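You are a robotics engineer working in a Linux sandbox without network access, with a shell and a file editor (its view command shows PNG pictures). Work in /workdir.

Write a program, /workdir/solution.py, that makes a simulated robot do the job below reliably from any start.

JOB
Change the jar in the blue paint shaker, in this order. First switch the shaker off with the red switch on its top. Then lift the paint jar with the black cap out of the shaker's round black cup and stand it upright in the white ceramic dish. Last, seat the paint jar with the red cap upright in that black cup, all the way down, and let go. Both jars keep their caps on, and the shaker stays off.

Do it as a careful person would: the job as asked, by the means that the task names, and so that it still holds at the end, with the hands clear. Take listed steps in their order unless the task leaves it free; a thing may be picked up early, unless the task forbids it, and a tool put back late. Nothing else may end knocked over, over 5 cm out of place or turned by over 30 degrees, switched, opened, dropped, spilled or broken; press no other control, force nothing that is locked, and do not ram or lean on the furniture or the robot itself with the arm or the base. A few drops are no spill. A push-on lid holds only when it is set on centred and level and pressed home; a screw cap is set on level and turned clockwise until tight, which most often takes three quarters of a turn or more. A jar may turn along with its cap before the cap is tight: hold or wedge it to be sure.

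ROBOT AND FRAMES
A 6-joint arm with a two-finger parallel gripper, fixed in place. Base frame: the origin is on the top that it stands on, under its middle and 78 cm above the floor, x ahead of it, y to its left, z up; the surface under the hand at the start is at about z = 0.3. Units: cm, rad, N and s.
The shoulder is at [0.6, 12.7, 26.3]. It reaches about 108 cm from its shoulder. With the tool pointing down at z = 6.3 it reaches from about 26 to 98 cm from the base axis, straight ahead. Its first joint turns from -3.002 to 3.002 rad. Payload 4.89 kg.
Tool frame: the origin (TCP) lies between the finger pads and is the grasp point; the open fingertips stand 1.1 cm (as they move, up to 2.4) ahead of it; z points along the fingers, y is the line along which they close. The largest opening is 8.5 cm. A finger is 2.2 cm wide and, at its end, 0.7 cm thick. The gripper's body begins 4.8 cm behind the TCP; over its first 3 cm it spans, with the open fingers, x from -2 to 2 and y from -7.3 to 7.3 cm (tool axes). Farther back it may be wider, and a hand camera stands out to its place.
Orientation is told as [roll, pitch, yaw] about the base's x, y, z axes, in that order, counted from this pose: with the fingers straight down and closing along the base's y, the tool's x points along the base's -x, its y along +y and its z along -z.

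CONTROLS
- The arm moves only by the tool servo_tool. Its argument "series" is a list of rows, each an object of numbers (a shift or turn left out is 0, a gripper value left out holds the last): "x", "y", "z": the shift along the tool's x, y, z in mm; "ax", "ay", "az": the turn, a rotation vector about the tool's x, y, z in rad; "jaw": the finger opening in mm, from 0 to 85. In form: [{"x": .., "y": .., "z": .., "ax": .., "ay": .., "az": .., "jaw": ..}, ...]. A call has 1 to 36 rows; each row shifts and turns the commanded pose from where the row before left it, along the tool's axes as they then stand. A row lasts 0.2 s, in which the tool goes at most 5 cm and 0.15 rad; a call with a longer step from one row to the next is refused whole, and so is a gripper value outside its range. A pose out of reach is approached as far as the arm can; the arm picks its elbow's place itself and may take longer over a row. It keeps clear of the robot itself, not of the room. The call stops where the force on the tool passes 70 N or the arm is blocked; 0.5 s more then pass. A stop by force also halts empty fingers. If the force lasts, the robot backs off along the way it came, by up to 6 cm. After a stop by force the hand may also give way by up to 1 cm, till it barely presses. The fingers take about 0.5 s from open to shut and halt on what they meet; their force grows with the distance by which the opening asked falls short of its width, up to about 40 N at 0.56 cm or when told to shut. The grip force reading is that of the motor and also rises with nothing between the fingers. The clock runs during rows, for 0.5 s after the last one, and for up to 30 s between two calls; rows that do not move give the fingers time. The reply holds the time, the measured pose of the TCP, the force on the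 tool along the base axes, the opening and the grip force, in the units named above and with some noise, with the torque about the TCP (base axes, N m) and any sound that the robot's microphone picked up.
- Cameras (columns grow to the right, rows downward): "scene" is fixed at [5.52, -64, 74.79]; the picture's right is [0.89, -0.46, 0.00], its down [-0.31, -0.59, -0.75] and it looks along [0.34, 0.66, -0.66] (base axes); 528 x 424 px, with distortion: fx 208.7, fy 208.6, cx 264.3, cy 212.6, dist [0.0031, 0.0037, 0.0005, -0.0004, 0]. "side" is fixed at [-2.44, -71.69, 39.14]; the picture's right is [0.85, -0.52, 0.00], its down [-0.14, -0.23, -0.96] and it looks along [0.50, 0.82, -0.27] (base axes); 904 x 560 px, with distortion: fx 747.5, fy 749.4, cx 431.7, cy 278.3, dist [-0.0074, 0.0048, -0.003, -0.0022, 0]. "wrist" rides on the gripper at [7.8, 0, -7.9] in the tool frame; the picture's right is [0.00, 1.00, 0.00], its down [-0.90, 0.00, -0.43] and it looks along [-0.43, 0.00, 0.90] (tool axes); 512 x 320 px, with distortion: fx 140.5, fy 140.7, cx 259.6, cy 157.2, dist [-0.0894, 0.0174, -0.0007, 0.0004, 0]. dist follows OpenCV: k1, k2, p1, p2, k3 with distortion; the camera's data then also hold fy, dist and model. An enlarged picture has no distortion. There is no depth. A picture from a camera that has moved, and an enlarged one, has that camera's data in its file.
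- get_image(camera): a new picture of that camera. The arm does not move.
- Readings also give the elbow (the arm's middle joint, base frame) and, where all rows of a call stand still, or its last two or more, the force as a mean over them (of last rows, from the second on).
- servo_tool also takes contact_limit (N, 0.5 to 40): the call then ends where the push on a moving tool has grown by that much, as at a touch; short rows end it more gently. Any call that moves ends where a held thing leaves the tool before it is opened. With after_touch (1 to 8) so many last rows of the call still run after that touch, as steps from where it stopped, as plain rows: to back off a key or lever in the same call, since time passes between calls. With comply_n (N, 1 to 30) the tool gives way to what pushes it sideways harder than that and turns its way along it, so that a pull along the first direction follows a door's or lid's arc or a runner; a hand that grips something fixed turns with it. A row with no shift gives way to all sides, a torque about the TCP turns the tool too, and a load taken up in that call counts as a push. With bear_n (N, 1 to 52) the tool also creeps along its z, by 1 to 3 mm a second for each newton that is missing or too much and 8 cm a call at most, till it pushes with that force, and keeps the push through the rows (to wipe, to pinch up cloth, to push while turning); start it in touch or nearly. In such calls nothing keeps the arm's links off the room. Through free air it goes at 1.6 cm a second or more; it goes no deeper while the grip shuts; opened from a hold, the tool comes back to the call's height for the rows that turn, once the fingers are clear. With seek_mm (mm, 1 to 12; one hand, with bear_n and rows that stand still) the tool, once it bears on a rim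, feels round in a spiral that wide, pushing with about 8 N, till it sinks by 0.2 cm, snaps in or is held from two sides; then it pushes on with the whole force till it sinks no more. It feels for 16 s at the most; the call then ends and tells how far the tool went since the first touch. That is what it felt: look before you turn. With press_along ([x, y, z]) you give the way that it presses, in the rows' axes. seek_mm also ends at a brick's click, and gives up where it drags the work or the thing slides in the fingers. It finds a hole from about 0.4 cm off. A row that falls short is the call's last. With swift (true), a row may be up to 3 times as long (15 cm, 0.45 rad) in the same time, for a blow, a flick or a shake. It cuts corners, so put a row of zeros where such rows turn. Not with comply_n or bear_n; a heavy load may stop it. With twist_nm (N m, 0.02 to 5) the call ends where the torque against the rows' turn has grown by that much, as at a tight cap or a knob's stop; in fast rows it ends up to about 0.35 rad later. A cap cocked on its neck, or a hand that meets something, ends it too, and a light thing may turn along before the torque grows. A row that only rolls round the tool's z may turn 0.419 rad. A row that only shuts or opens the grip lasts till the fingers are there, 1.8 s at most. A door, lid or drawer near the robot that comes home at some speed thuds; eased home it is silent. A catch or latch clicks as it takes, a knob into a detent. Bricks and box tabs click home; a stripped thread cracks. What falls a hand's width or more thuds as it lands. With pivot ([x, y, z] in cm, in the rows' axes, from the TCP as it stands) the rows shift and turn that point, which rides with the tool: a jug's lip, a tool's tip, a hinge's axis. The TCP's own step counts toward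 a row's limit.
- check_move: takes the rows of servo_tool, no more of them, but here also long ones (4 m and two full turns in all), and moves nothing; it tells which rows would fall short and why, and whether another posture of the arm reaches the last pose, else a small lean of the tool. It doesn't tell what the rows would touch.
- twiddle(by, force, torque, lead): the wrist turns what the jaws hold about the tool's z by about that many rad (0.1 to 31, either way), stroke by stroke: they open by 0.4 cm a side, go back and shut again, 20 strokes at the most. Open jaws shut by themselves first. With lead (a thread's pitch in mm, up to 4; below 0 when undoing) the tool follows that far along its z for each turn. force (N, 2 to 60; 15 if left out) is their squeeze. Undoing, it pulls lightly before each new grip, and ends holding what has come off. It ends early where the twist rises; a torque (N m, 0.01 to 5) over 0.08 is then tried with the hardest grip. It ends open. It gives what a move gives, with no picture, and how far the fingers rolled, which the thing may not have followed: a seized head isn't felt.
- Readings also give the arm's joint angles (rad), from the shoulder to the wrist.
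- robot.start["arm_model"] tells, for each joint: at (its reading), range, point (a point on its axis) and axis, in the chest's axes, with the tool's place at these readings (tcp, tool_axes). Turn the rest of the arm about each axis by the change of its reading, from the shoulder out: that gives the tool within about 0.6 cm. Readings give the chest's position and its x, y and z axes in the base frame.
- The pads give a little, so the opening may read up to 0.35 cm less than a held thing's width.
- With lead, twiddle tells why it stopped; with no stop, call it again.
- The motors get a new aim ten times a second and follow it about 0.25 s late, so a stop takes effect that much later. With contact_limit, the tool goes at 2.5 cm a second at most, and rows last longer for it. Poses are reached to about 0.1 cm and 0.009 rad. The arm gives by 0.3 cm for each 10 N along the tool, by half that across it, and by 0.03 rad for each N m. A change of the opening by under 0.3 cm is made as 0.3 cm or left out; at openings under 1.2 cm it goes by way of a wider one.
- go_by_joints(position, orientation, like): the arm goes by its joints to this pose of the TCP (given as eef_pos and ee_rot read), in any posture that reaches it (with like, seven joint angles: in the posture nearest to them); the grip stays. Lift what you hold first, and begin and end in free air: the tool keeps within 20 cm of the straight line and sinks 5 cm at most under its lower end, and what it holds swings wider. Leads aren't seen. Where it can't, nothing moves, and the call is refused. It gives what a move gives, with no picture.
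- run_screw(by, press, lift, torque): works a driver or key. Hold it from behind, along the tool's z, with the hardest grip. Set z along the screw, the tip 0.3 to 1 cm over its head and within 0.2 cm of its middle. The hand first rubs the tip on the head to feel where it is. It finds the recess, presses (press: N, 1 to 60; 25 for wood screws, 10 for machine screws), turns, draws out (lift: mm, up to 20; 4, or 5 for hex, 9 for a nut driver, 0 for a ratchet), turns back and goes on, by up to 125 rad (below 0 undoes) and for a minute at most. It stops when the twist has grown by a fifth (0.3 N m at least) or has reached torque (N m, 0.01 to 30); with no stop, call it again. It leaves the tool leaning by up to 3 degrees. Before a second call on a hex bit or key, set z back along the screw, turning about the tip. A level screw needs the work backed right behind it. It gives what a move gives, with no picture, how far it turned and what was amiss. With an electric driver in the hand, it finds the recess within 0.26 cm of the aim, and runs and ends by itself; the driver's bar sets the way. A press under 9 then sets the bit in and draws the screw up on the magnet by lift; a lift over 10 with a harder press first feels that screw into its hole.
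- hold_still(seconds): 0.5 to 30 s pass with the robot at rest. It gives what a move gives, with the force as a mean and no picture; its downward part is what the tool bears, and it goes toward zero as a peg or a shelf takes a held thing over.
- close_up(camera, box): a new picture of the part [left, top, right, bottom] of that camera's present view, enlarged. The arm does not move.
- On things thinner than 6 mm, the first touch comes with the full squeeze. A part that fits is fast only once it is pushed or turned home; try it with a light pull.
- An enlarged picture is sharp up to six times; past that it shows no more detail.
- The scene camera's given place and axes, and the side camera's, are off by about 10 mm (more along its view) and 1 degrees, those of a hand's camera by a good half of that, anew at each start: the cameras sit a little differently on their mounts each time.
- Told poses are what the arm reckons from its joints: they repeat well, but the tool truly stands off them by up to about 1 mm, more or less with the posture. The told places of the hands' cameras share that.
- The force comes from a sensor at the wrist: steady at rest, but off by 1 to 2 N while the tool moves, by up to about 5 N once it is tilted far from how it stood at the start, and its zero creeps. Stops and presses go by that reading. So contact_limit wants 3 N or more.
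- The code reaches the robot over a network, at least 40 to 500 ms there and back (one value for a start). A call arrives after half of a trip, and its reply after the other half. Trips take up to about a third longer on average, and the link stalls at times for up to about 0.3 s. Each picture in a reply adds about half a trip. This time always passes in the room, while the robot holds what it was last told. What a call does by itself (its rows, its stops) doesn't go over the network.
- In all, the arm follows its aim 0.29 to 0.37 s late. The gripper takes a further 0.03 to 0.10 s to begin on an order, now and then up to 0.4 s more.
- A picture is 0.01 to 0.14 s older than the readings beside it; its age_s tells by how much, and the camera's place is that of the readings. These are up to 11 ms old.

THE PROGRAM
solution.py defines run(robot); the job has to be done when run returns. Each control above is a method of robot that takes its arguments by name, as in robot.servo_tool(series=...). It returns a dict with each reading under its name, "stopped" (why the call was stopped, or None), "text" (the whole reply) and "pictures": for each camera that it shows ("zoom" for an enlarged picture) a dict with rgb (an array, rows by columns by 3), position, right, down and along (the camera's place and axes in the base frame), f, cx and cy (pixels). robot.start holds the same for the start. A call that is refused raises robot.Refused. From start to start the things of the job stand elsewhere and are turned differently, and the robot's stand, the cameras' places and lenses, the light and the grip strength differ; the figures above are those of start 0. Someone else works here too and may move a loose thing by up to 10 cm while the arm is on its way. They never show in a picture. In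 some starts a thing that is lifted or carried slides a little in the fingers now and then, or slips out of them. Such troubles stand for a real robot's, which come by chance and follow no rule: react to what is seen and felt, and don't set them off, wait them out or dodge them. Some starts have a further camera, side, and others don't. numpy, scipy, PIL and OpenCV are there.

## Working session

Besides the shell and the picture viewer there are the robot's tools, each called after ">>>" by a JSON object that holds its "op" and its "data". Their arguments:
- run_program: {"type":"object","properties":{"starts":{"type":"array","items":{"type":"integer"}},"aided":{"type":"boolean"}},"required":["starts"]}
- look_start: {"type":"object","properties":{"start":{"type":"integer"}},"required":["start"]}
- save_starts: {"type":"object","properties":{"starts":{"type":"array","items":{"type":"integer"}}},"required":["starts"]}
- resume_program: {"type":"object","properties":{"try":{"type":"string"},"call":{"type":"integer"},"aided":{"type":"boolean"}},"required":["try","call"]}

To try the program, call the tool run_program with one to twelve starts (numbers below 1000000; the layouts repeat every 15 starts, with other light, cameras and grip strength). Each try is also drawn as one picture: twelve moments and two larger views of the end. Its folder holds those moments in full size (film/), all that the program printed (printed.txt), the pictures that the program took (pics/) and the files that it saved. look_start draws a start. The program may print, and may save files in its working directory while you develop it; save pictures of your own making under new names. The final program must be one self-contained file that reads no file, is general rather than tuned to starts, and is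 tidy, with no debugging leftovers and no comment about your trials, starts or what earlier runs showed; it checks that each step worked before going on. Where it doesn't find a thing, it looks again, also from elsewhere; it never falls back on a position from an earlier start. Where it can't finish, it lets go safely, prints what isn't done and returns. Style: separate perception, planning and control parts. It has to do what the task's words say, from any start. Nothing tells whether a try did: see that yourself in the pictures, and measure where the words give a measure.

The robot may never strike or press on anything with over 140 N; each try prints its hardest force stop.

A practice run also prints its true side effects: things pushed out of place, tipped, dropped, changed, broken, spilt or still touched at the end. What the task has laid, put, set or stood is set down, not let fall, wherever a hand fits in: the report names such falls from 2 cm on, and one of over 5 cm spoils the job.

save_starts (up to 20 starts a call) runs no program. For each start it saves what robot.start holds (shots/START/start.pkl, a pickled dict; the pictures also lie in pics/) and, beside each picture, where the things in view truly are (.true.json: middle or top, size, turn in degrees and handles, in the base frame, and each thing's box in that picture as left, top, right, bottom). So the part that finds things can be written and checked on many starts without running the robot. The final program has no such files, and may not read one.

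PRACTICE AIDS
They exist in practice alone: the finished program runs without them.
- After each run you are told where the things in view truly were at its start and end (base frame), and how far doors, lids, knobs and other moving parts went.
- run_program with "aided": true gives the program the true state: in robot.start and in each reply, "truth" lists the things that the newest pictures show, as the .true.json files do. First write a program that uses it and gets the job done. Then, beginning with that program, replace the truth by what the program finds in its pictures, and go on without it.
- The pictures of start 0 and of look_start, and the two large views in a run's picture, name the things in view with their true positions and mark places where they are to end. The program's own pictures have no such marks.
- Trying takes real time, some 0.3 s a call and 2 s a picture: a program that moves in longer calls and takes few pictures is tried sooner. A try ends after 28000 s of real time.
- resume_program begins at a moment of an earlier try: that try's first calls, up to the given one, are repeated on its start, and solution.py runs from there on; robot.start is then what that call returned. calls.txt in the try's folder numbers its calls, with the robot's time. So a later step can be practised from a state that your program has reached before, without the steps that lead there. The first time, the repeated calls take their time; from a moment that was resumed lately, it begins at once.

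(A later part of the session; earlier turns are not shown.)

```bash
cd /workdir && sed -n 760,1350p solution.py | head -c 29000
```

```text
    def views_round(self, point):
        """Three poses at carrying height that view a point from places far apart; none if room is lacking."""
        yaw = self.hover_pose(at_height(point, CARRY_HEIGHT)).yaw
        poses = [Pose.gripping(Frame(point, yaw + turn).to_base((ahead, aside, 0)), yaw + turn, GRIP_LEAN).carrying()
                 for turn, ahead, aside in lattice((-1.2, -2, -3), (1.2, 4, 3), (7, 3, 3))]
        room = self.clearance([pose.row() for pose in poses]) - 3 * self._dislike(poses)
        least = np.clip(np.sort(room)[-8], 1.0, 2.5)
        cameras = {pose: pose.place + pose.axes @ WRIST_CAMERA for pose, gap in zip(poses, room) if gap >= least}
        trio = max(combinations(cameras, 3), default=(),
                   key=lambda three: min(apart(cameras[a], cameras[b]) for a, b in combinations(three, 2)))
        return sorted(trio, key=lambda pose: pose.yaw)

    def toppled_grip(self, jar, dish, other):
        """How to take a toppled jar: pose, opening, and how far off its foot is if this grip can right it, else None.

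        Righting takes a hand that is headed toward the foot. Where the bench, the dish or the
        other jar leaves no room for that, any grip will do to fetch the jar out.
        """
        to_foot = JAR_HEIGHT - CAP_HEIGHT / 2 if jar.tilt < 2.2 else JAR_HEIGHT / 2
        in_dish, on_cup = apart(jar.middle, dish) < DISH_RADIUS, apart(jar.middle, self.shaker.origin) < 4
        turns, leans = lattice((-2.8, 0), (2.8, 0.36), (57, 4)).T
        yaws = self.bearing(jar.middle) + turns
        askew = abs(np.sin(yaws - jar.yaw)) * np.sin(jar.tilt)
        end_to_end = askew > 0.4
        rights = (abs(wrapped(yaws - jar.yaw)) * np.sin(jar.tilt) < 0.4) & ~in_dish
        points = jar.middle + rights[:, None] * (JAR_HEIGHT / 2 - to_foot) * jar.top_to_foot
        points[:, 2] = np.maximum(points[:, 2], CUP_RIM + 1.6 if on_cup else 2.0)
        poses = [Pose.gripping(*way) for way in zip(points, yaws, leans)]
        awkward = 100 * np.where(end_to_end, 0.16 + in_dish + np.cos(yaws - jar.yaw) ** 2, askew ** 2) - 16 * rights
        best = np.argmin(self._low_toll(poses, [other]) + awkward - 8 * leans + 40 * self._dislike(poses))
        return poses[best], JAW_WIDE_MM if end_to_end[best] else JAW_OPEN_MM, to_foot if rights[best] else None

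    def laying_pose(self, lean, tilt, to_foot, dish, other):
        """The pose that sets a toppled jar, taken at this lean, down on the clear mat.

        It ends on its foot where the grip and the turn allow, and else on its side.
        """
        grip = (0, 0, JAR_RADIUS)
        if to_foot:
            upright = lean - tilt
            lean = max(upright, LOWEST_LEAN) if upright > LOWEST_LEAN - 0.6 else max(upright + np.pi / 2, -0.8)
            sine, cosine = np.sin(lean - upright), abs(np.cos(lean - upright))
            grip = ((JAR_HEIGHT / 2 - to_foot) * sine, 0, to_foot * cosine + JAR_RADIUS * sine)
        ways = [(spot, turn) for spot in self.shaker.to_base(lattice(*CLEAR_MAT, (6, 2, 1)))
                for turn in np.radians(np.arange(-120, 121, 10))]
        poses = [Pose.gripping(Frame(spot, self.bearing(spot) + turn).to_base(grip), self.bearing(spot) + turn, lean)
                 for spot, turn in ways]
        awkward = [turn ** 2 + 30 * max(0, 12 - apart(spot, dish), 9 - apart(spot, other)) for spot, turn in ways]
        return poses[np.argmin(self._low_toll(poses, [other]) + awkward + 8 * self._dislike(poses))]

    def _plumb_pose(self, shaker, place):
        bearing = self.bearing(shaker.origin)
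        return Pose(shaker.to_base(place), bearing + wrapped(shaker.yaw - bearing))

    def switch_view(self, shaker):
        """A pose beside the shaker from which the wrist camera sees all of its top."""
        return self._plumb_pose(shaker, (-1.5, -6.5, 15.5))

    def switch_pose(self, shaker, z=14.0):
        """A plumb pose whose shut fingertips are over the rocker's front end, which bears the O."""
        return self._plumb_pose(shaker, at_height(ROCKER - [1.5, 0, 0], z))

    def lookouts(self, count=3):
        """For a few roomy spots over the open bench, poses that view the spot from different sides."""
        def poses(spot):
            return [Pose(spot + z * UP, self.bearing(spot) + turn, lean)
                    for turn, lean, z in ((-0.8, 0, 24), (0, 0.45, 18), (0.8, 0, 24), (0, -0.2, 17))]

        spots = self.shaker.to_base(lattice(*OPEN_BENCH, (9, 12, 1)))
        toll = np.array([self._toll(np.array([pose.row() for pose in poses(spot)])).max() for spot in spots])
        cost = toll + 0.03 * norm(spots - spots.mean(0), axis=1) + 0.03 * abs(norm(spots[:, :2], axis=1) - 55)
        chosen = []
        for i in np.argsort(cost):
            if toll[i] < 8 and all(apart(spots[i], other) > 15 for other in chosen):
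                chosen.append(spots[i])
        return [poses(spot) for spot in chosen[:count]]

    def _short_route(self, a, b):
        """Poses for a short way, which bows out where there is no room to turn on the spot."""
        t = np.linspace(0, 1, 13)[1:, None]
        straight = (1 - t) * a.row() + t * b.row()
        if self.clearance(straight).min() > 0:
            return [b]
        bows = lattice((-6, -6, 0, 0, -0.3), (6, 6, 0, 0, 0.3), (5, 5, 1, 1, 3))
        ways = straight + np.sin(np.pi * t) * bows[:, None]
        cost = self._toll(ways.reshape(-1, 5)).reshape(len(bows), -1).mean(1) + norm(bows * [1, 1, 1, 1, 10], axis=1)
        return [Pose(row[:3], *row[3:]) for row in ways[np.argmin(cost)]]

    def route(self, a, b, step=2.0):
        """Poses from a to b, never lower than both, that trade length against room."""
        def posed(places):
            da, db = norm(places - a.place, axis=1), norm(places - b.place, axis=1)
            t = (da / (da + db + 1e-9))[:, None]
            return np.c_[places, (1 - t) * a.row()[3:] + t * b.row()[3:]]

        def cost(p, q):
            n = int(norm(q - p)) + 2
            return self._toll(posed(np.linspace(p, q, 2 * n + 1)[1::2])).mean() * norm(q - p)

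        if norm(b.place - a.place) < 3 * step:
            return self._short_route(a, b)
        low = np.minimum(a.place, b.place) - [14, 14, 0]
        high = np.maximum(a.place, b.place) + [14, 14, 3]
        ticks = [a.place[i] + step * np.arange(np.ceil((low[i] - a.place[i]) / step),
                                               np.floor((high[i] - a.place[i]) / step) + 1) for i in range(3)]
        grid = np.stack(np.meshgrid(*ticks, indexing="ij"), -1)
        cell = np.arange(grid[..., 0].size).reshape(grid.shape[:3])
        grid = grid.reshape(-1, 3)
        toll = self._toll(posed(grid))
        edges = []
        for move in np.array(list(np.ndindex(3, 3, 3))[14:]) - 1:
            i, j = (cell[tuple(slice(max(0, -k), n - max(0, k)) for k, n in zip(way, cell.shape))].ravel()
                    for way in (move, -move))
            edges.append((norm(move) * (toll[i] + toll[j]), i, j))
        weight, i, j = map(np.concatenate, zip(*edges))
        here, goal = (int(np.argmin(norm(grid - p.place, axis=1))) for p in (a, b))
        graph = coo_matrix((weight, (i, j)), shape=(len(grid),) * 2).tocsr()
        toward = dijkstra(graph, directed=False, indices=goal, return_predecessors=True)[1]
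        places = [a.place]
        while here != goal:
            here = toward[here]
            places.append(grid[here])
        places[-1] = b.place
        spent = np.r_[0, np.cumsum([cost(p, q) for p, q in zip(places, places[1:])])]
        corners, i = [a.place], 0
        while i < len(places) - 1:
            i = next(j for j in range(len(places) - 1, i, -1)
                     if cost(places[i], places[j]) <= 1.02 * (spent[j] - spent[i]) + 1e-6)
            corners.append(places[i])
        dense = np.vstack([np.linspace(p, q, int(norm(q - p) / step) + 2)[1:] for p, q in zip(corners, corners[1:])])
        return [Pose(row[:3], *row[3:]) for row in posed(dense)]


# ---------------------------------------------------------------- control

class Arm:
    """Moves the hand, and notices where a move falls short or a jar leaves the fingers."""

    def __init__(self, robot):
        self.robot, self.reading = robot, robot.start
        self.holding = self.wary = False
        self.open_mm = JAW_OPEN_MM

    @property
    def axes(self):
        return Rotation.from_euler("xyz", self.reading["ee_rot"]).as_matrix() @ np.diag([-1.0, 1.0, -1.0])

    @property
    def pose(self):
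        _, y, z = self.axes.T
        joints = self.reading["joint angles"]
        wound = joints[0] - joints[-1]
        yaw = wound + wrapped(np.arctan2(-y[0], y[1]) - wound)
        return Pose(self.reading["eef_pos"], yaw, np.arctan2(z[0] * np.cos(yaw) + z[1] * np.sin(yaw), -z[2]))

    def in_base(self, point):
        return self.reading["eef_pos"] + self.axes @ point

    def in_tool(self, point):
        return (point - self.reading["eef_pos"]) @ self.axes

    def servo(self, rows, **options):
        self.reading = self.robot.servo_tool(series=rows, **options)
        self._check_hold()
        return self.reading["stopped"]

    def wait(self, seconds):
        self.reading = self.robot.hold_still(seconds=seconds)
        self._check_hold()

    def _check_hold(self):
        if self.holding and self.reading["opening"] < 2.5:
            self.holding = False
            raise Trouble("the jar slipped out of the fingers")

    def _rows(self, poses, speed, eased):
        """Servo rows along the poses at a speed in cm/s."""
        path = np.array([pose.row() for pose in [self.pose] + poses])
        legs = np.diff(path, axis=0)
        needs = np.maximum(norm(legs[:, :3], axis=1) / (0.2 * speed), norm(legs[:, 3:], axis=1) / 0.12)
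        run = np.r_[0, np.cumsum(needs + 1e-9)]
        pace = np.ones(int(run[-1]) + 1)
        if eased and len(pace) > 2:
            pace = np.r_[1 / 3, 2 / 3, pace[2:], 2 / 3, 1 / 3]
        stations = np.array([np.interp(np.cumsum(pace) / pace.sum() * run[-1], run, column) for column in path.T]).T
        rows, place, axes = [], path[0, :3], self.axes
        for station in stations:
            next_axes = tool_axes(*station[3:])
            step = np.r_[10 * (station[:3] - place) @ axes, Rotation.from_matrix(axes.T @ next_axes).as_rotvec()]
            rows.append(dict(zip(("x", "y", "z", "ax", "ay", "az"), map(float, step))))
            place, axes = station[:3], next_axes
        return rows

    def _run(self, rows, **options):
        """Runs rows, as many to a call as it takes; tells whether one was stopped."""
        return any(self.servo(rows[i:i + 36], **options) for i in range(0, len(rows), 36))

    def _check_arrival(self, pose):
        miss = self.pose.row() - pose.row()
        if norm(miss[:3]) > 0.8 or norm(miss[3:]) > 0.08:
            raise Trouble("the arm did not get to its aim")

    def move(self, poses, speed=12.0, tight=False):
        """Goes through free air; at a feeling pace where room is tight, or once something has been in the way."""
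        start, wary = self.pose, self.wary or tight
        rows = self._rows(poses, 2.5 if wary else speed, eased=not wary)
        if self._run(rows, **({"contact_limit": 10} if wary else {})):
            self.wary, here = True, self.pose
            passed = int(np.argmin([norm(pose.place - here.place) for pose in poses]))
            self._run(self._rows(([start] + poses)[passed::-1][:3], 4.0, eased=True))
            raise Trouble("the arm was stopped on its way")
        self._check_arrival(poses[-1])

    def feel(self, poses, force, speed):
        """Goes slowly along poses; tells whether it touched something before the last."""
        touched = self._run(self._rows(poses, speed, eased=False), contact_limit=force)
        if not touched:
            self._check_arrival(poses[-1])
        return touched

    def creep(self, *poses):
        """Goes slowly among things, none of which it should touch."""
        if self.feel(list(poses), 8, speed=2.5):
            raise Trouble("the hand met something")

    def rise_to(self, z):
        """Goes straight up until the grip point is at least this high."""
        missing = z - self.in_base(GRIP_POINT)[2]
        if missing > 0.3:
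            self.move([self.pose.shifted(missing * UP)], speed=6)

    def open(self, opening_mm=None):
        """Opens the fingers; as wide as the last time, unless told."""
        self.holding, self.open_mm = False, opening_mm or self.open_mm
        self.servo([{"jaw": self.open_mm}, {}, {}])

    def shut(self):
        self.servo([{"jaw": 0}, {}, {}])

    def grip_jar(self):
        self.shut()
        if not 2.9 < self.reading["opening"] < (3.8 if self.open_mm == JAW_OPEN_MM else JAR_HEIGHT + 0.4):
            raise Trouble("the fingers did not close on the jar")
        self.holding = True


class Job:
    """The steps of the job; each looks before it acts and checks what it did."""

    def __init__(self, robot):
        self.start, self.arm = robot.start, Arm(robot)
        self.eyes = Eyes(robot, self.arm)
        self.planner = None
        self.finders = {"shaker": self.eyes.shakers, "dish": self.eyes.dishes,
                        "black jar": partial(self.eyes.jars, "black"), "red jar": partial(self.eyes.jars, "red")}
        self.seen, self.left_at = {}, {}
        self.carried = self.taken_at = None

    # Getting about and finding things.

    def travel(self, pose):
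        self.arm.rise_to(CARRY_HEIGHT - 1.5)
        route = self.planner.route(self.arm.pose, pose)
        self.arm.move(route, tight=self.planner.is_tight(route))

    def first_sight_of_shaker(self):
        """The shaker's frame as all cameras see it from the start; the hand turns if none does."""
        for turn in (0.0, 0.5, -1.0):
            if turn:
                here = self.arm.pose
                self.arm.creep(Pose(here.place, here.yaw + turn, here.lean))
            sights = [sight for camera in self.eyes.cameras for sight in islice(self.eyes.weighed_shakers(camera), 1)]
            if sights:
                frames, weights = zip(*sights)
                best = frames[np.argmax(weights)]
                offsets = np.array([[*(frame.origin - best.origin), wrapped(frame.yaw - best.yaw)] for frame in frames])
                mean = np.average(offsets, axis=0, weights=weights * (abs(offsets) < [8, 8, 1, 0.2]).all(1))
                return Frame(best.origin + mean[:3], best.yaw + mean[3])
        raise Trouble("the shaker is not to be seen")

    def calibrate(self):
        """Finds how the wrist camera sits, by viewing a spot of the open bench from several sides."""
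        for poses in self.planner.lookouts():
            self.travel(Pose(poses[0].place, self.arm.pose.yaw, self.arm.pose.lean))
            spot, pictures = at_height(poses[0].place, 0.2), []
            for pose in poses:
                self.arm.move([pose])
                self.arm.wait(0.5)
                pictures.append(self.eyes.enlarged(spot, pose.place[2] / 2 + 4))
            mount = fit_mount(pictures, spot)
            if mount is not None:
                self.eyes.mounts["wrist"] = mount
                return
        raise Trouble("the wrist camera could not be calibrated")

    def pose_over(self, name, thing):
        foot = {"shaker": CUP_FLOOR, "dish": 0.0}.get(name, -JAR_HEIGHT)
        return self.planner.hover_pose(thing.origin + (foot + JAR_HEIGHT) * UP)

    def sightings(self, name):
        """Looks for a thing with every camera, first from here and then from other poses."""
        for pose in [None] + [pose for poses in self.planner.lookouts() for pose in poses[::2]]:
            if pose is not None:
                self.travel(pose)
            for camera in self.eyes.cameras:
                yield from (thing for thing in self.finders[name](camera)
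                            if self.planner.has_room(self.pose_over(name, thing)))
        raise Trouble(f"the {name} is not to be seen")

    def approach(self, name, pose_at=None):
        """Goes over a thing, following it if it has been moved, and gives it as seen from there."""
        pose_at = pose_at or partial(self.pose_over, name)
        sightings, hint, missed = self.sightings(name), self.seen[name], []
        for _ in range(12):
            while (hint is None or not self.planner.has_room(pose_at(hint))
                   or sum(apart(hint.origin, place) < 4 for place in missed) > 1):
                hint = next(sightings)
            self.seen[name] = hint
            self.travel(pose_at(hint))
            thing = next(self.finders[name]("wrist", hint), None)
            if thing is not None and apart(thing.origin, hint.origin) < 2:
                self.seen[name] = thing
                return thing
            if thing is None:
                missed.append(hint.origin)
                self.planner.shun(self.arm.pose)
            hint = thing
        raise Trouble(f"the {name} is not where it was seen")

    def cup(self, rise=0.7):
        """The middle of the cup's mouth. Like a jar's, its distance is told by its size, so that their errors match."""
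        middle = self.eyes.cup(self.seen["shaker"], rise)
        if middle is None:
            raise Trouble("the cup is not to be seen")
        return middle

    # Handling a jar.

    def leave(self, colour, top):
        """Notes where a jar is to be looked for next."""
        self.seen[f"{colour} jar"], self.left_at[colour] = Frame(top), top

    def lift(self, colour):
        self.arm.grip_jar()
        self.carried, self.taken_at = colour, self.arm.pose
        self.arm.creep(self.arm.pose.shifted(2.6 * UP))
        self.arm.rise_to(CARRY_HEIGHT)

    def views_from(self, poses, take):
        views = []
        for pose in poses:
            self.travel(pose)
            views.append(take())
        return views

    def find_loose(self, colour):
        """Searches round the place where a jar was left, and tells from several sides how it rests; or gives None."""
        last, cup, tried = self.left_at[colour], self.planner.shaker.origin, []
        for lookout in filter(None, [self.planner.views_round(last)] + self.planner.lookouts()):
            for spot in shared_blobs(self.views_from(lookout, self.eyes.look), colour, last):
                poses = self.planner.views_round(spot)
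                if not poses or any(apart(spot, place) < 2.5 for place in tried):
                    continue
                tried.append(spot)
                jar = fit_loose_jar(self.views_from(poses, partial(self.eyes.close_up, spot, 6)), colour, spot)
                if jar and not (colour == "black" and is_empty_cup(jar, cup)):
                    self.leave(colour, jar.middle + JAR_HEIGHT / 2 * UP)
                    return jar
        return None

    def stand_up(self, colour, jar):
        """Takes a toppled jar to the clear mat, and there turns it upright if the grip allows."""
        dish, other = (self.seen[name].origin for name in ("dish", "red jar" if colour == "black" else "black jar"))
        grip, opening, to_foot = self.planner.toppled_grip(jar, dish, other)
        stand = self.planner.laying_pose(grip.lean, jar.tilt, to_foot, dish, other)
        self.travel(grip.carrying())
        self.arm.open(opening)
        self.arm.creep(grip)
        self.lift(colour)
        try:
            self.travel(stand.carrying())
            if not self.arm.feel([stand.shifted(-UP)], 4, speed=1.2):
                raise Trouble("there is nothing under the jar")
        except Trouble:
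            self.put_back()
            raise
        self.let_go()

    def set_right(self, colour):
        """Sees to it that a jar which was dropped, or could not be taken, is upright."""
        for _ in range(5):
            jar = self.find_loose(colour)
            if jar is None or jar.tilt < UPRIGHT_WITHIN:
                return
            self.stand_up(colour, jar)
        raise Trouble(f"the {colour} jar does not stay upright")

    def pick_up(self, colour):
        """Finds a jar, takes it by its cap and lifts it to carrying height."""
        if colour in self.left_at:
            self.set_right(colour)
        top = self.approach(f"{colour} jar").origin
        self.left_at.setdefault(colour, top)
        self.arm.open(JAW_OPEN_MM)
        yaw = self.arm.pose.yaw
        self.arm.creep(*[Pose.gripping(at_height(top, z), yaw, GRIP_LEAN) for z in (CARRY_HEIGHT, top[2] + 2.6)])
        top = self.eyes.cap(colour, top)
        if top is None:
            raise Trouble(f"the {colour} cap is not under the hand")
        self.arm.creep(*[Pose.gripping(top + z * UP, yaw, GRIP_LEAN) for z in (2.0, -GRIP_BELOW_TOP)])
        between = self.eyes.cap(colour, top)
        if between is None or apart(between, top) > 0.7:
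            raise Trouble(f"the {colour} cap is not between the fingers")
        self.lift(colour)

    def held_foot(self):
        """Where the held jar's foot is, after leaning the hand to set right a jar that has tipped."""
        for _ in range(3):
            grip, here = self.arm.in_base(GRIP_POINT), self.arm.pose
            held = self.eyes.held_jar(self.carried)
            if held is None:
                raise Trouble(f"the {self.carried} jar is not seen in the fingers")
            foot, axis = held
            tipped = axis @ [np.cos(here.yaw), np.sin(here.yaw), 0]
            if abs(tipped) < 0.12:
                return foot
            self.arm.creep(Pose.gripping(grip, here.yaw, np.clip(here.lean + tipped, -0.4, 0.8)))
        raise Trouble(f"the {self.carried} jar hangs askew in the fingers")

    def bring_foot(self, aim):
        """Brings the held jar's foot to a point; it rises before it goes sideways, and sinks after."""
        here, shift = self.arm.pose, aim - self.held_foot()
        self.arm.creep(here.shifted(at_height(shift, 0) if shift[2] < 0 else shift[2] * UP), here.shifted(shift))

    def lower_onto(self, floor, foot):
        """Lowers the held jar, whose foot is at that point, until it touches; gives how far short of the floor."""
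        before = self.arm.pose
        if not self.arm.feel([before.shifted((floor - 0.8 - foot[2]) * UP)], 5, speed=1.2):
            raise Trouble("there is nothing under the jar")
        return (foot + self.arm.pose.place - before.place)[2] - floor

    def let_go(self):
        self.leave(self.carried, self.arm.in_base(GRIP_POINT) + GRIP_BELOW_TOP * UP)
        self.carried = None
        self.arm.open()
        self.arm.creep(self.arm.pose.shifted(2.6 * UP))

    def set_in_dish(self):
        dish = self.approach("dish").origin
        self.bring_foot(at_height(dish, DISH_RIM + 1.0))
        if fit_rim(self.eyes.close_up(dish, 9), dish, 1.5, 0.6) is None:
            raise Trouble("the dish is not under the jar")
        if self.lower_onto(DISH_FLOOR, self.held_foot()) > 1.0:
            raise Trouble("the jar did not come to rest on the dish's floor")
        self.let_go()

    def line_up(self, aim):
        """Shifts the held jar over an aim in the cup; gives the height of the cup's floor, and the jar's foot."""
        for _ in range(4):
            foot, mouth = self.held_foot(), self.cup()
            miss = at_height(Frame(mouth, self.arm.pose.yaw).to_base((*aim, 0)) - foot, 0)
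            if norm(miss) < 0.06:
                break
            self.arm.creep(self.arm.pose.shifted(miss))
            foot = foot + miss
        return mouth[2] - CUP_DEPTH, foot

    def set_in_cup(self):
        """Lowers the jar straight in. If it meets the rim it is lifted and aimed anew, as a push aside would tip it."""
        self.approach("shaker")
        for aim in CUP_AIMS:
            self.bring_foot(self.cup() + 0.9 * UP)
            if self.lower_onto(*self.line_up(aim)) < 0.6:
                self.let_go()
                return
            self.arm.creep(self.arm.pose.shifted(2.6 * UP))
        raise Trouble("the jar does not go down into the cup")

    def check_stands(self, colour, floor, leeway):
        """Makes sure that a jar stands under the hand, with its foot near that point; gives its top."""
        top = self.eyes.cap(colour, floor + JAR_HEIGHT * UP)
        if top is None or apart(top, floor) > leeway or abs(top[2] - JAR_HEIGHT - floor[2]) > 0.6:
            raise Trouble(f"the {colour} jar does not stand where it should")
        return top

    def check_still(self):
        """Makes sure that the cup keeps its place over uneven spans of time."""
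        cups = []
        for seconds in (0.8, 0.54, 0.61):
            self.arm.wait(seconds)
            cups.append(self.cup(rise=0))
        if max(apart(a, b) for a, b in combinations(cups, 2)) > 0.15:
            raise Trouble("the shaker still runs")

    # The steps.

    def survey(self):
        if self.planner is None:
            self.seen["shaker"] = self.first_sight_of_shaker()
            self.planner = Planner(self.start, self.seen["shaker"])
        self.calibrate()
        for name in ("dish", "red jar"):
            self.seen[name] = next(self.sightings(name))

    def switch_off(self):
        shaker = self.approach("shaker", self.planner.switch_view)
        if apart(shaker.origin, self.planner.shaker.origin) < 6.5:
            self.planner.anchor(shaker)
        self.arm.shut()
        self.arm.creep(self.planner.switch_pose(shaker), self.planner.switch_pose(shaker, 9.0))
        pressed = self.arm.feel([self.planner.switch_pose(shaker, 7.0)], 8, speed=0.8)
        self.arm.move([self.planner.switch_pose(shaker)], speed=6)
        self.arm.open(JAW_OPEN_MM)
        if not pressed:
            raise Trouble("the fingers did not meet the switch")
        self.check_still()
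        self.seen["black jar"] = Frame(at_height(shaker.origin, CUP_FLOOR + JAR_HEIGHT))

    def move_black_jar(self):
        if self.carried is None:
            self.pick_up("black")
        self.set_in_dish()
        self.check_stands("black", self.approach("dish").origin, 1.2)

    def seat_red_jar(self):
        if self.carried is None:
            self.pick_up("red")
        self.set_in_cup()
        if self.eyes.tilt(self.check_stands("red", self.cup() - CUP_DEPTH * UP, 0.5)) > UPRIGHT_WITHIN:
            raise Trouble("the red jar is wedged askew in the cup")

    def leave_it_off(self):
        try:
            self.check_still()
        except Trouble:
            self.switch_off()
        self.arm.rise_to(CARRY_HEIGHT)

    # After a trouble.

    def back_off(self):
        """Notes where a jar was lost, and draws the hand up out of the way."""
        if self.carried is not None and not self.arm.holding:
            self.leave(self.carried, at_height(self.arm.in_base(GRIP_POINT), JAR_HEIGHT))
            self.carried = None
            self.arm.wait(2.0)
        elif self.planner is not None:
            self.planner.shun(self.arm.pose)
        if not self.arm.holding:
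            self.arm.open()
        self.arm.rise_to(CARRY_HEIGHT)

    def put_back(self):
        """Sets a jar that is still held down where it was taken, or else under the hand, and lets go."""
        if not self.arm.holding:
            return
        with suppress(Trouble):
            self.travel(self.taken_at.carrying())
        with suppress(Trouble):
            here = self.arm.pose
            self.arm.feel([Pose(at_height(here.place, 2.4), here.yaw, here.lean)], 5, speed=1.2)
        self.let_go()

    def attempt(self, name, step, times=7):
        """Tries a step until it works; tells whether it did."""
        for _ in range(times):
            try:
                step()
                return True
            except (Trouble, self.arm.robot.Refused) as trouble:
                print(f"Trying to {name}: {trouble}.")
                with suppress(Trouble):
                    self.back_off()
        return False


def run(robot):
    job = Job(robot)
    steps = [("find the way about the bench", job.survey), ("switch the shaker off", job.switch_off),
             ("stand the black jar in the dish", job.move_black_jar), ("seat the red jar in the cup", job.seat_red_jar),
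             ("leave the shaker off", job.leave_it_off)]
    while steps and job.attempt(*steps[0]):
        steps.pop(0)
    if steps:
        job.attempt("let go safely", job.put_back, times=2)
        print("Not done: " + "; ".join(name for name, _ in steps) + ".")
    else:
        print("Done.")
```

```bash
cd /workdir && cat runs/033_start121/calls.txt | cut -c1-170 | head -120; for s in runs/033_start*; do echo $s $(cat $s/printed.txt | tr '\n' '|'); done
```

```text
1 0.2 s get_image
2 0.5 s close_up
3 1.1 s close_up
4 1.6 s close_up
5 2.2 s close_up
6 2.7 s get_image
7 3.1 s close_up
8 3.6 s close_up
9 4.2 s get_image
10 4.6 s close_up
11 14.1 s servo_tool
12 22.1 s servo_tool
13 30.2 s servo_tool
14 38.2 s servo_tool
15 46.2 s servo_tool
16 51.8 s servo_tool
17 55.9 s servo_tool
18 57.1 s hold_still
19 57.3 s close_up
20 60.2 s servo_tool
21 61.4 s hold_still
22 61.6 s close_up
23 64.6 s servo_tool
24 65.8 s hold_still
25 66.0 s close_up
26 68.8 s servo_tool
27 70.0 s hold_still
28 70.2 s close_up
29 73.5 s get_image
30 74.0 s close_up
31 74.5 s get_image
32 74.9 s close_up
33 82.6 s servo_tool
34 82.8 s get_image
35 83.2 s close_up
36 85.2 s servo_tool
37 85.5 s get_image
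38 85.8 s close_up
39 88.1 s servo_tool
40 93.5 s servo_tool
41 96.8 s servo_tool
42 99.2 s servo_tool
43 101.0 s servo_tool
44 102.5 s hold_still
45 102.7 s close_up
46 104.1 s hold_still
47 104.3 s close_up
48 105.8 s hold_still
49 106.0 s close_up
50 110.1 s servo_tool
51 110.3 s close_up
52 111.9 s servo_tool
53 113.3 s servo_tool
54 113.5 s close_up
55 115.9 s servo_tool
56 116.1 s close_up
57 118.1 s servo_tool
58 120.2 s servo_tool
59 121.4 s servo_tool
60 129.6 s servo_tool
61 129.8 s get_image
62 130.2 s close_up
63 130.5 s close_up
64 135.6 s servo_tool
65 135.8 s close_up
66 136.1 s close_up
67 141.8 s servo_tool
68 143.4 s servo_tool
69 145.5 s servo_tool
70 147.7 s servo_tool
71 149.0 s servo_tool
72 149.2 s get_image
73 149.5 s close_up
74 149.9 s close_up
75 153.8 s servo_tool
76 154.0 s close_up
77 155.6 s servo_tool
78 159.0 s servo_tool
79 159.2 s close_up
80 161.6 s servo_tool
81 161.8 s close_up
82 163.8 s servo_tool
83 165.8 s servo_tool
84 168.3 s servo_tool
85 174.1 s servo_tool
86 174.3 s get_image
87 174.6 s close_up
88 175.1 s close_up
89 175.6 s close_up
90 178.5 s servo_tool
91 178.7 s close_up
92 180.6 s close_up
93 181.8 s servo_tool
94 182.0 s close_up
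95 183.7 s close_up
96 184.9 s servo_tool
97 185.2 s close_up
98 187.1 s close_up
99 188.3 s servo_tool
100 188.5 s close_up
101 190.2 s close_up
102 191.4 s servo_tool
103 195.4 s servo_tool
104 197.0 s servo_tool
105 199.0 s servo_tool
106 199.2 s close_up
107 199.6 s close_up
108 200.0 s close_up
109 202.9 s hold_still
110 203.2 s close_up
111 204.6 s hold_still
112 204.8 s close_up
113 206.2 s hold_still
114 206.5 s close_up
115 207.8 s servo_tool
runs/033_start120 Done.|
runs/033_start121 Done.|
runs/033_start122 Done.|
runs/033_start123 Done.|
runs/033_start124 Done.|
runs/033_start125 Done.|
runs/033_start126 Done.|
runs/033_start127 Done.|
runs/033_start128 Done.|
runs/033_start129 Done.|
runs/033_start130 Done.|
runs/033_start131 Done.|
```

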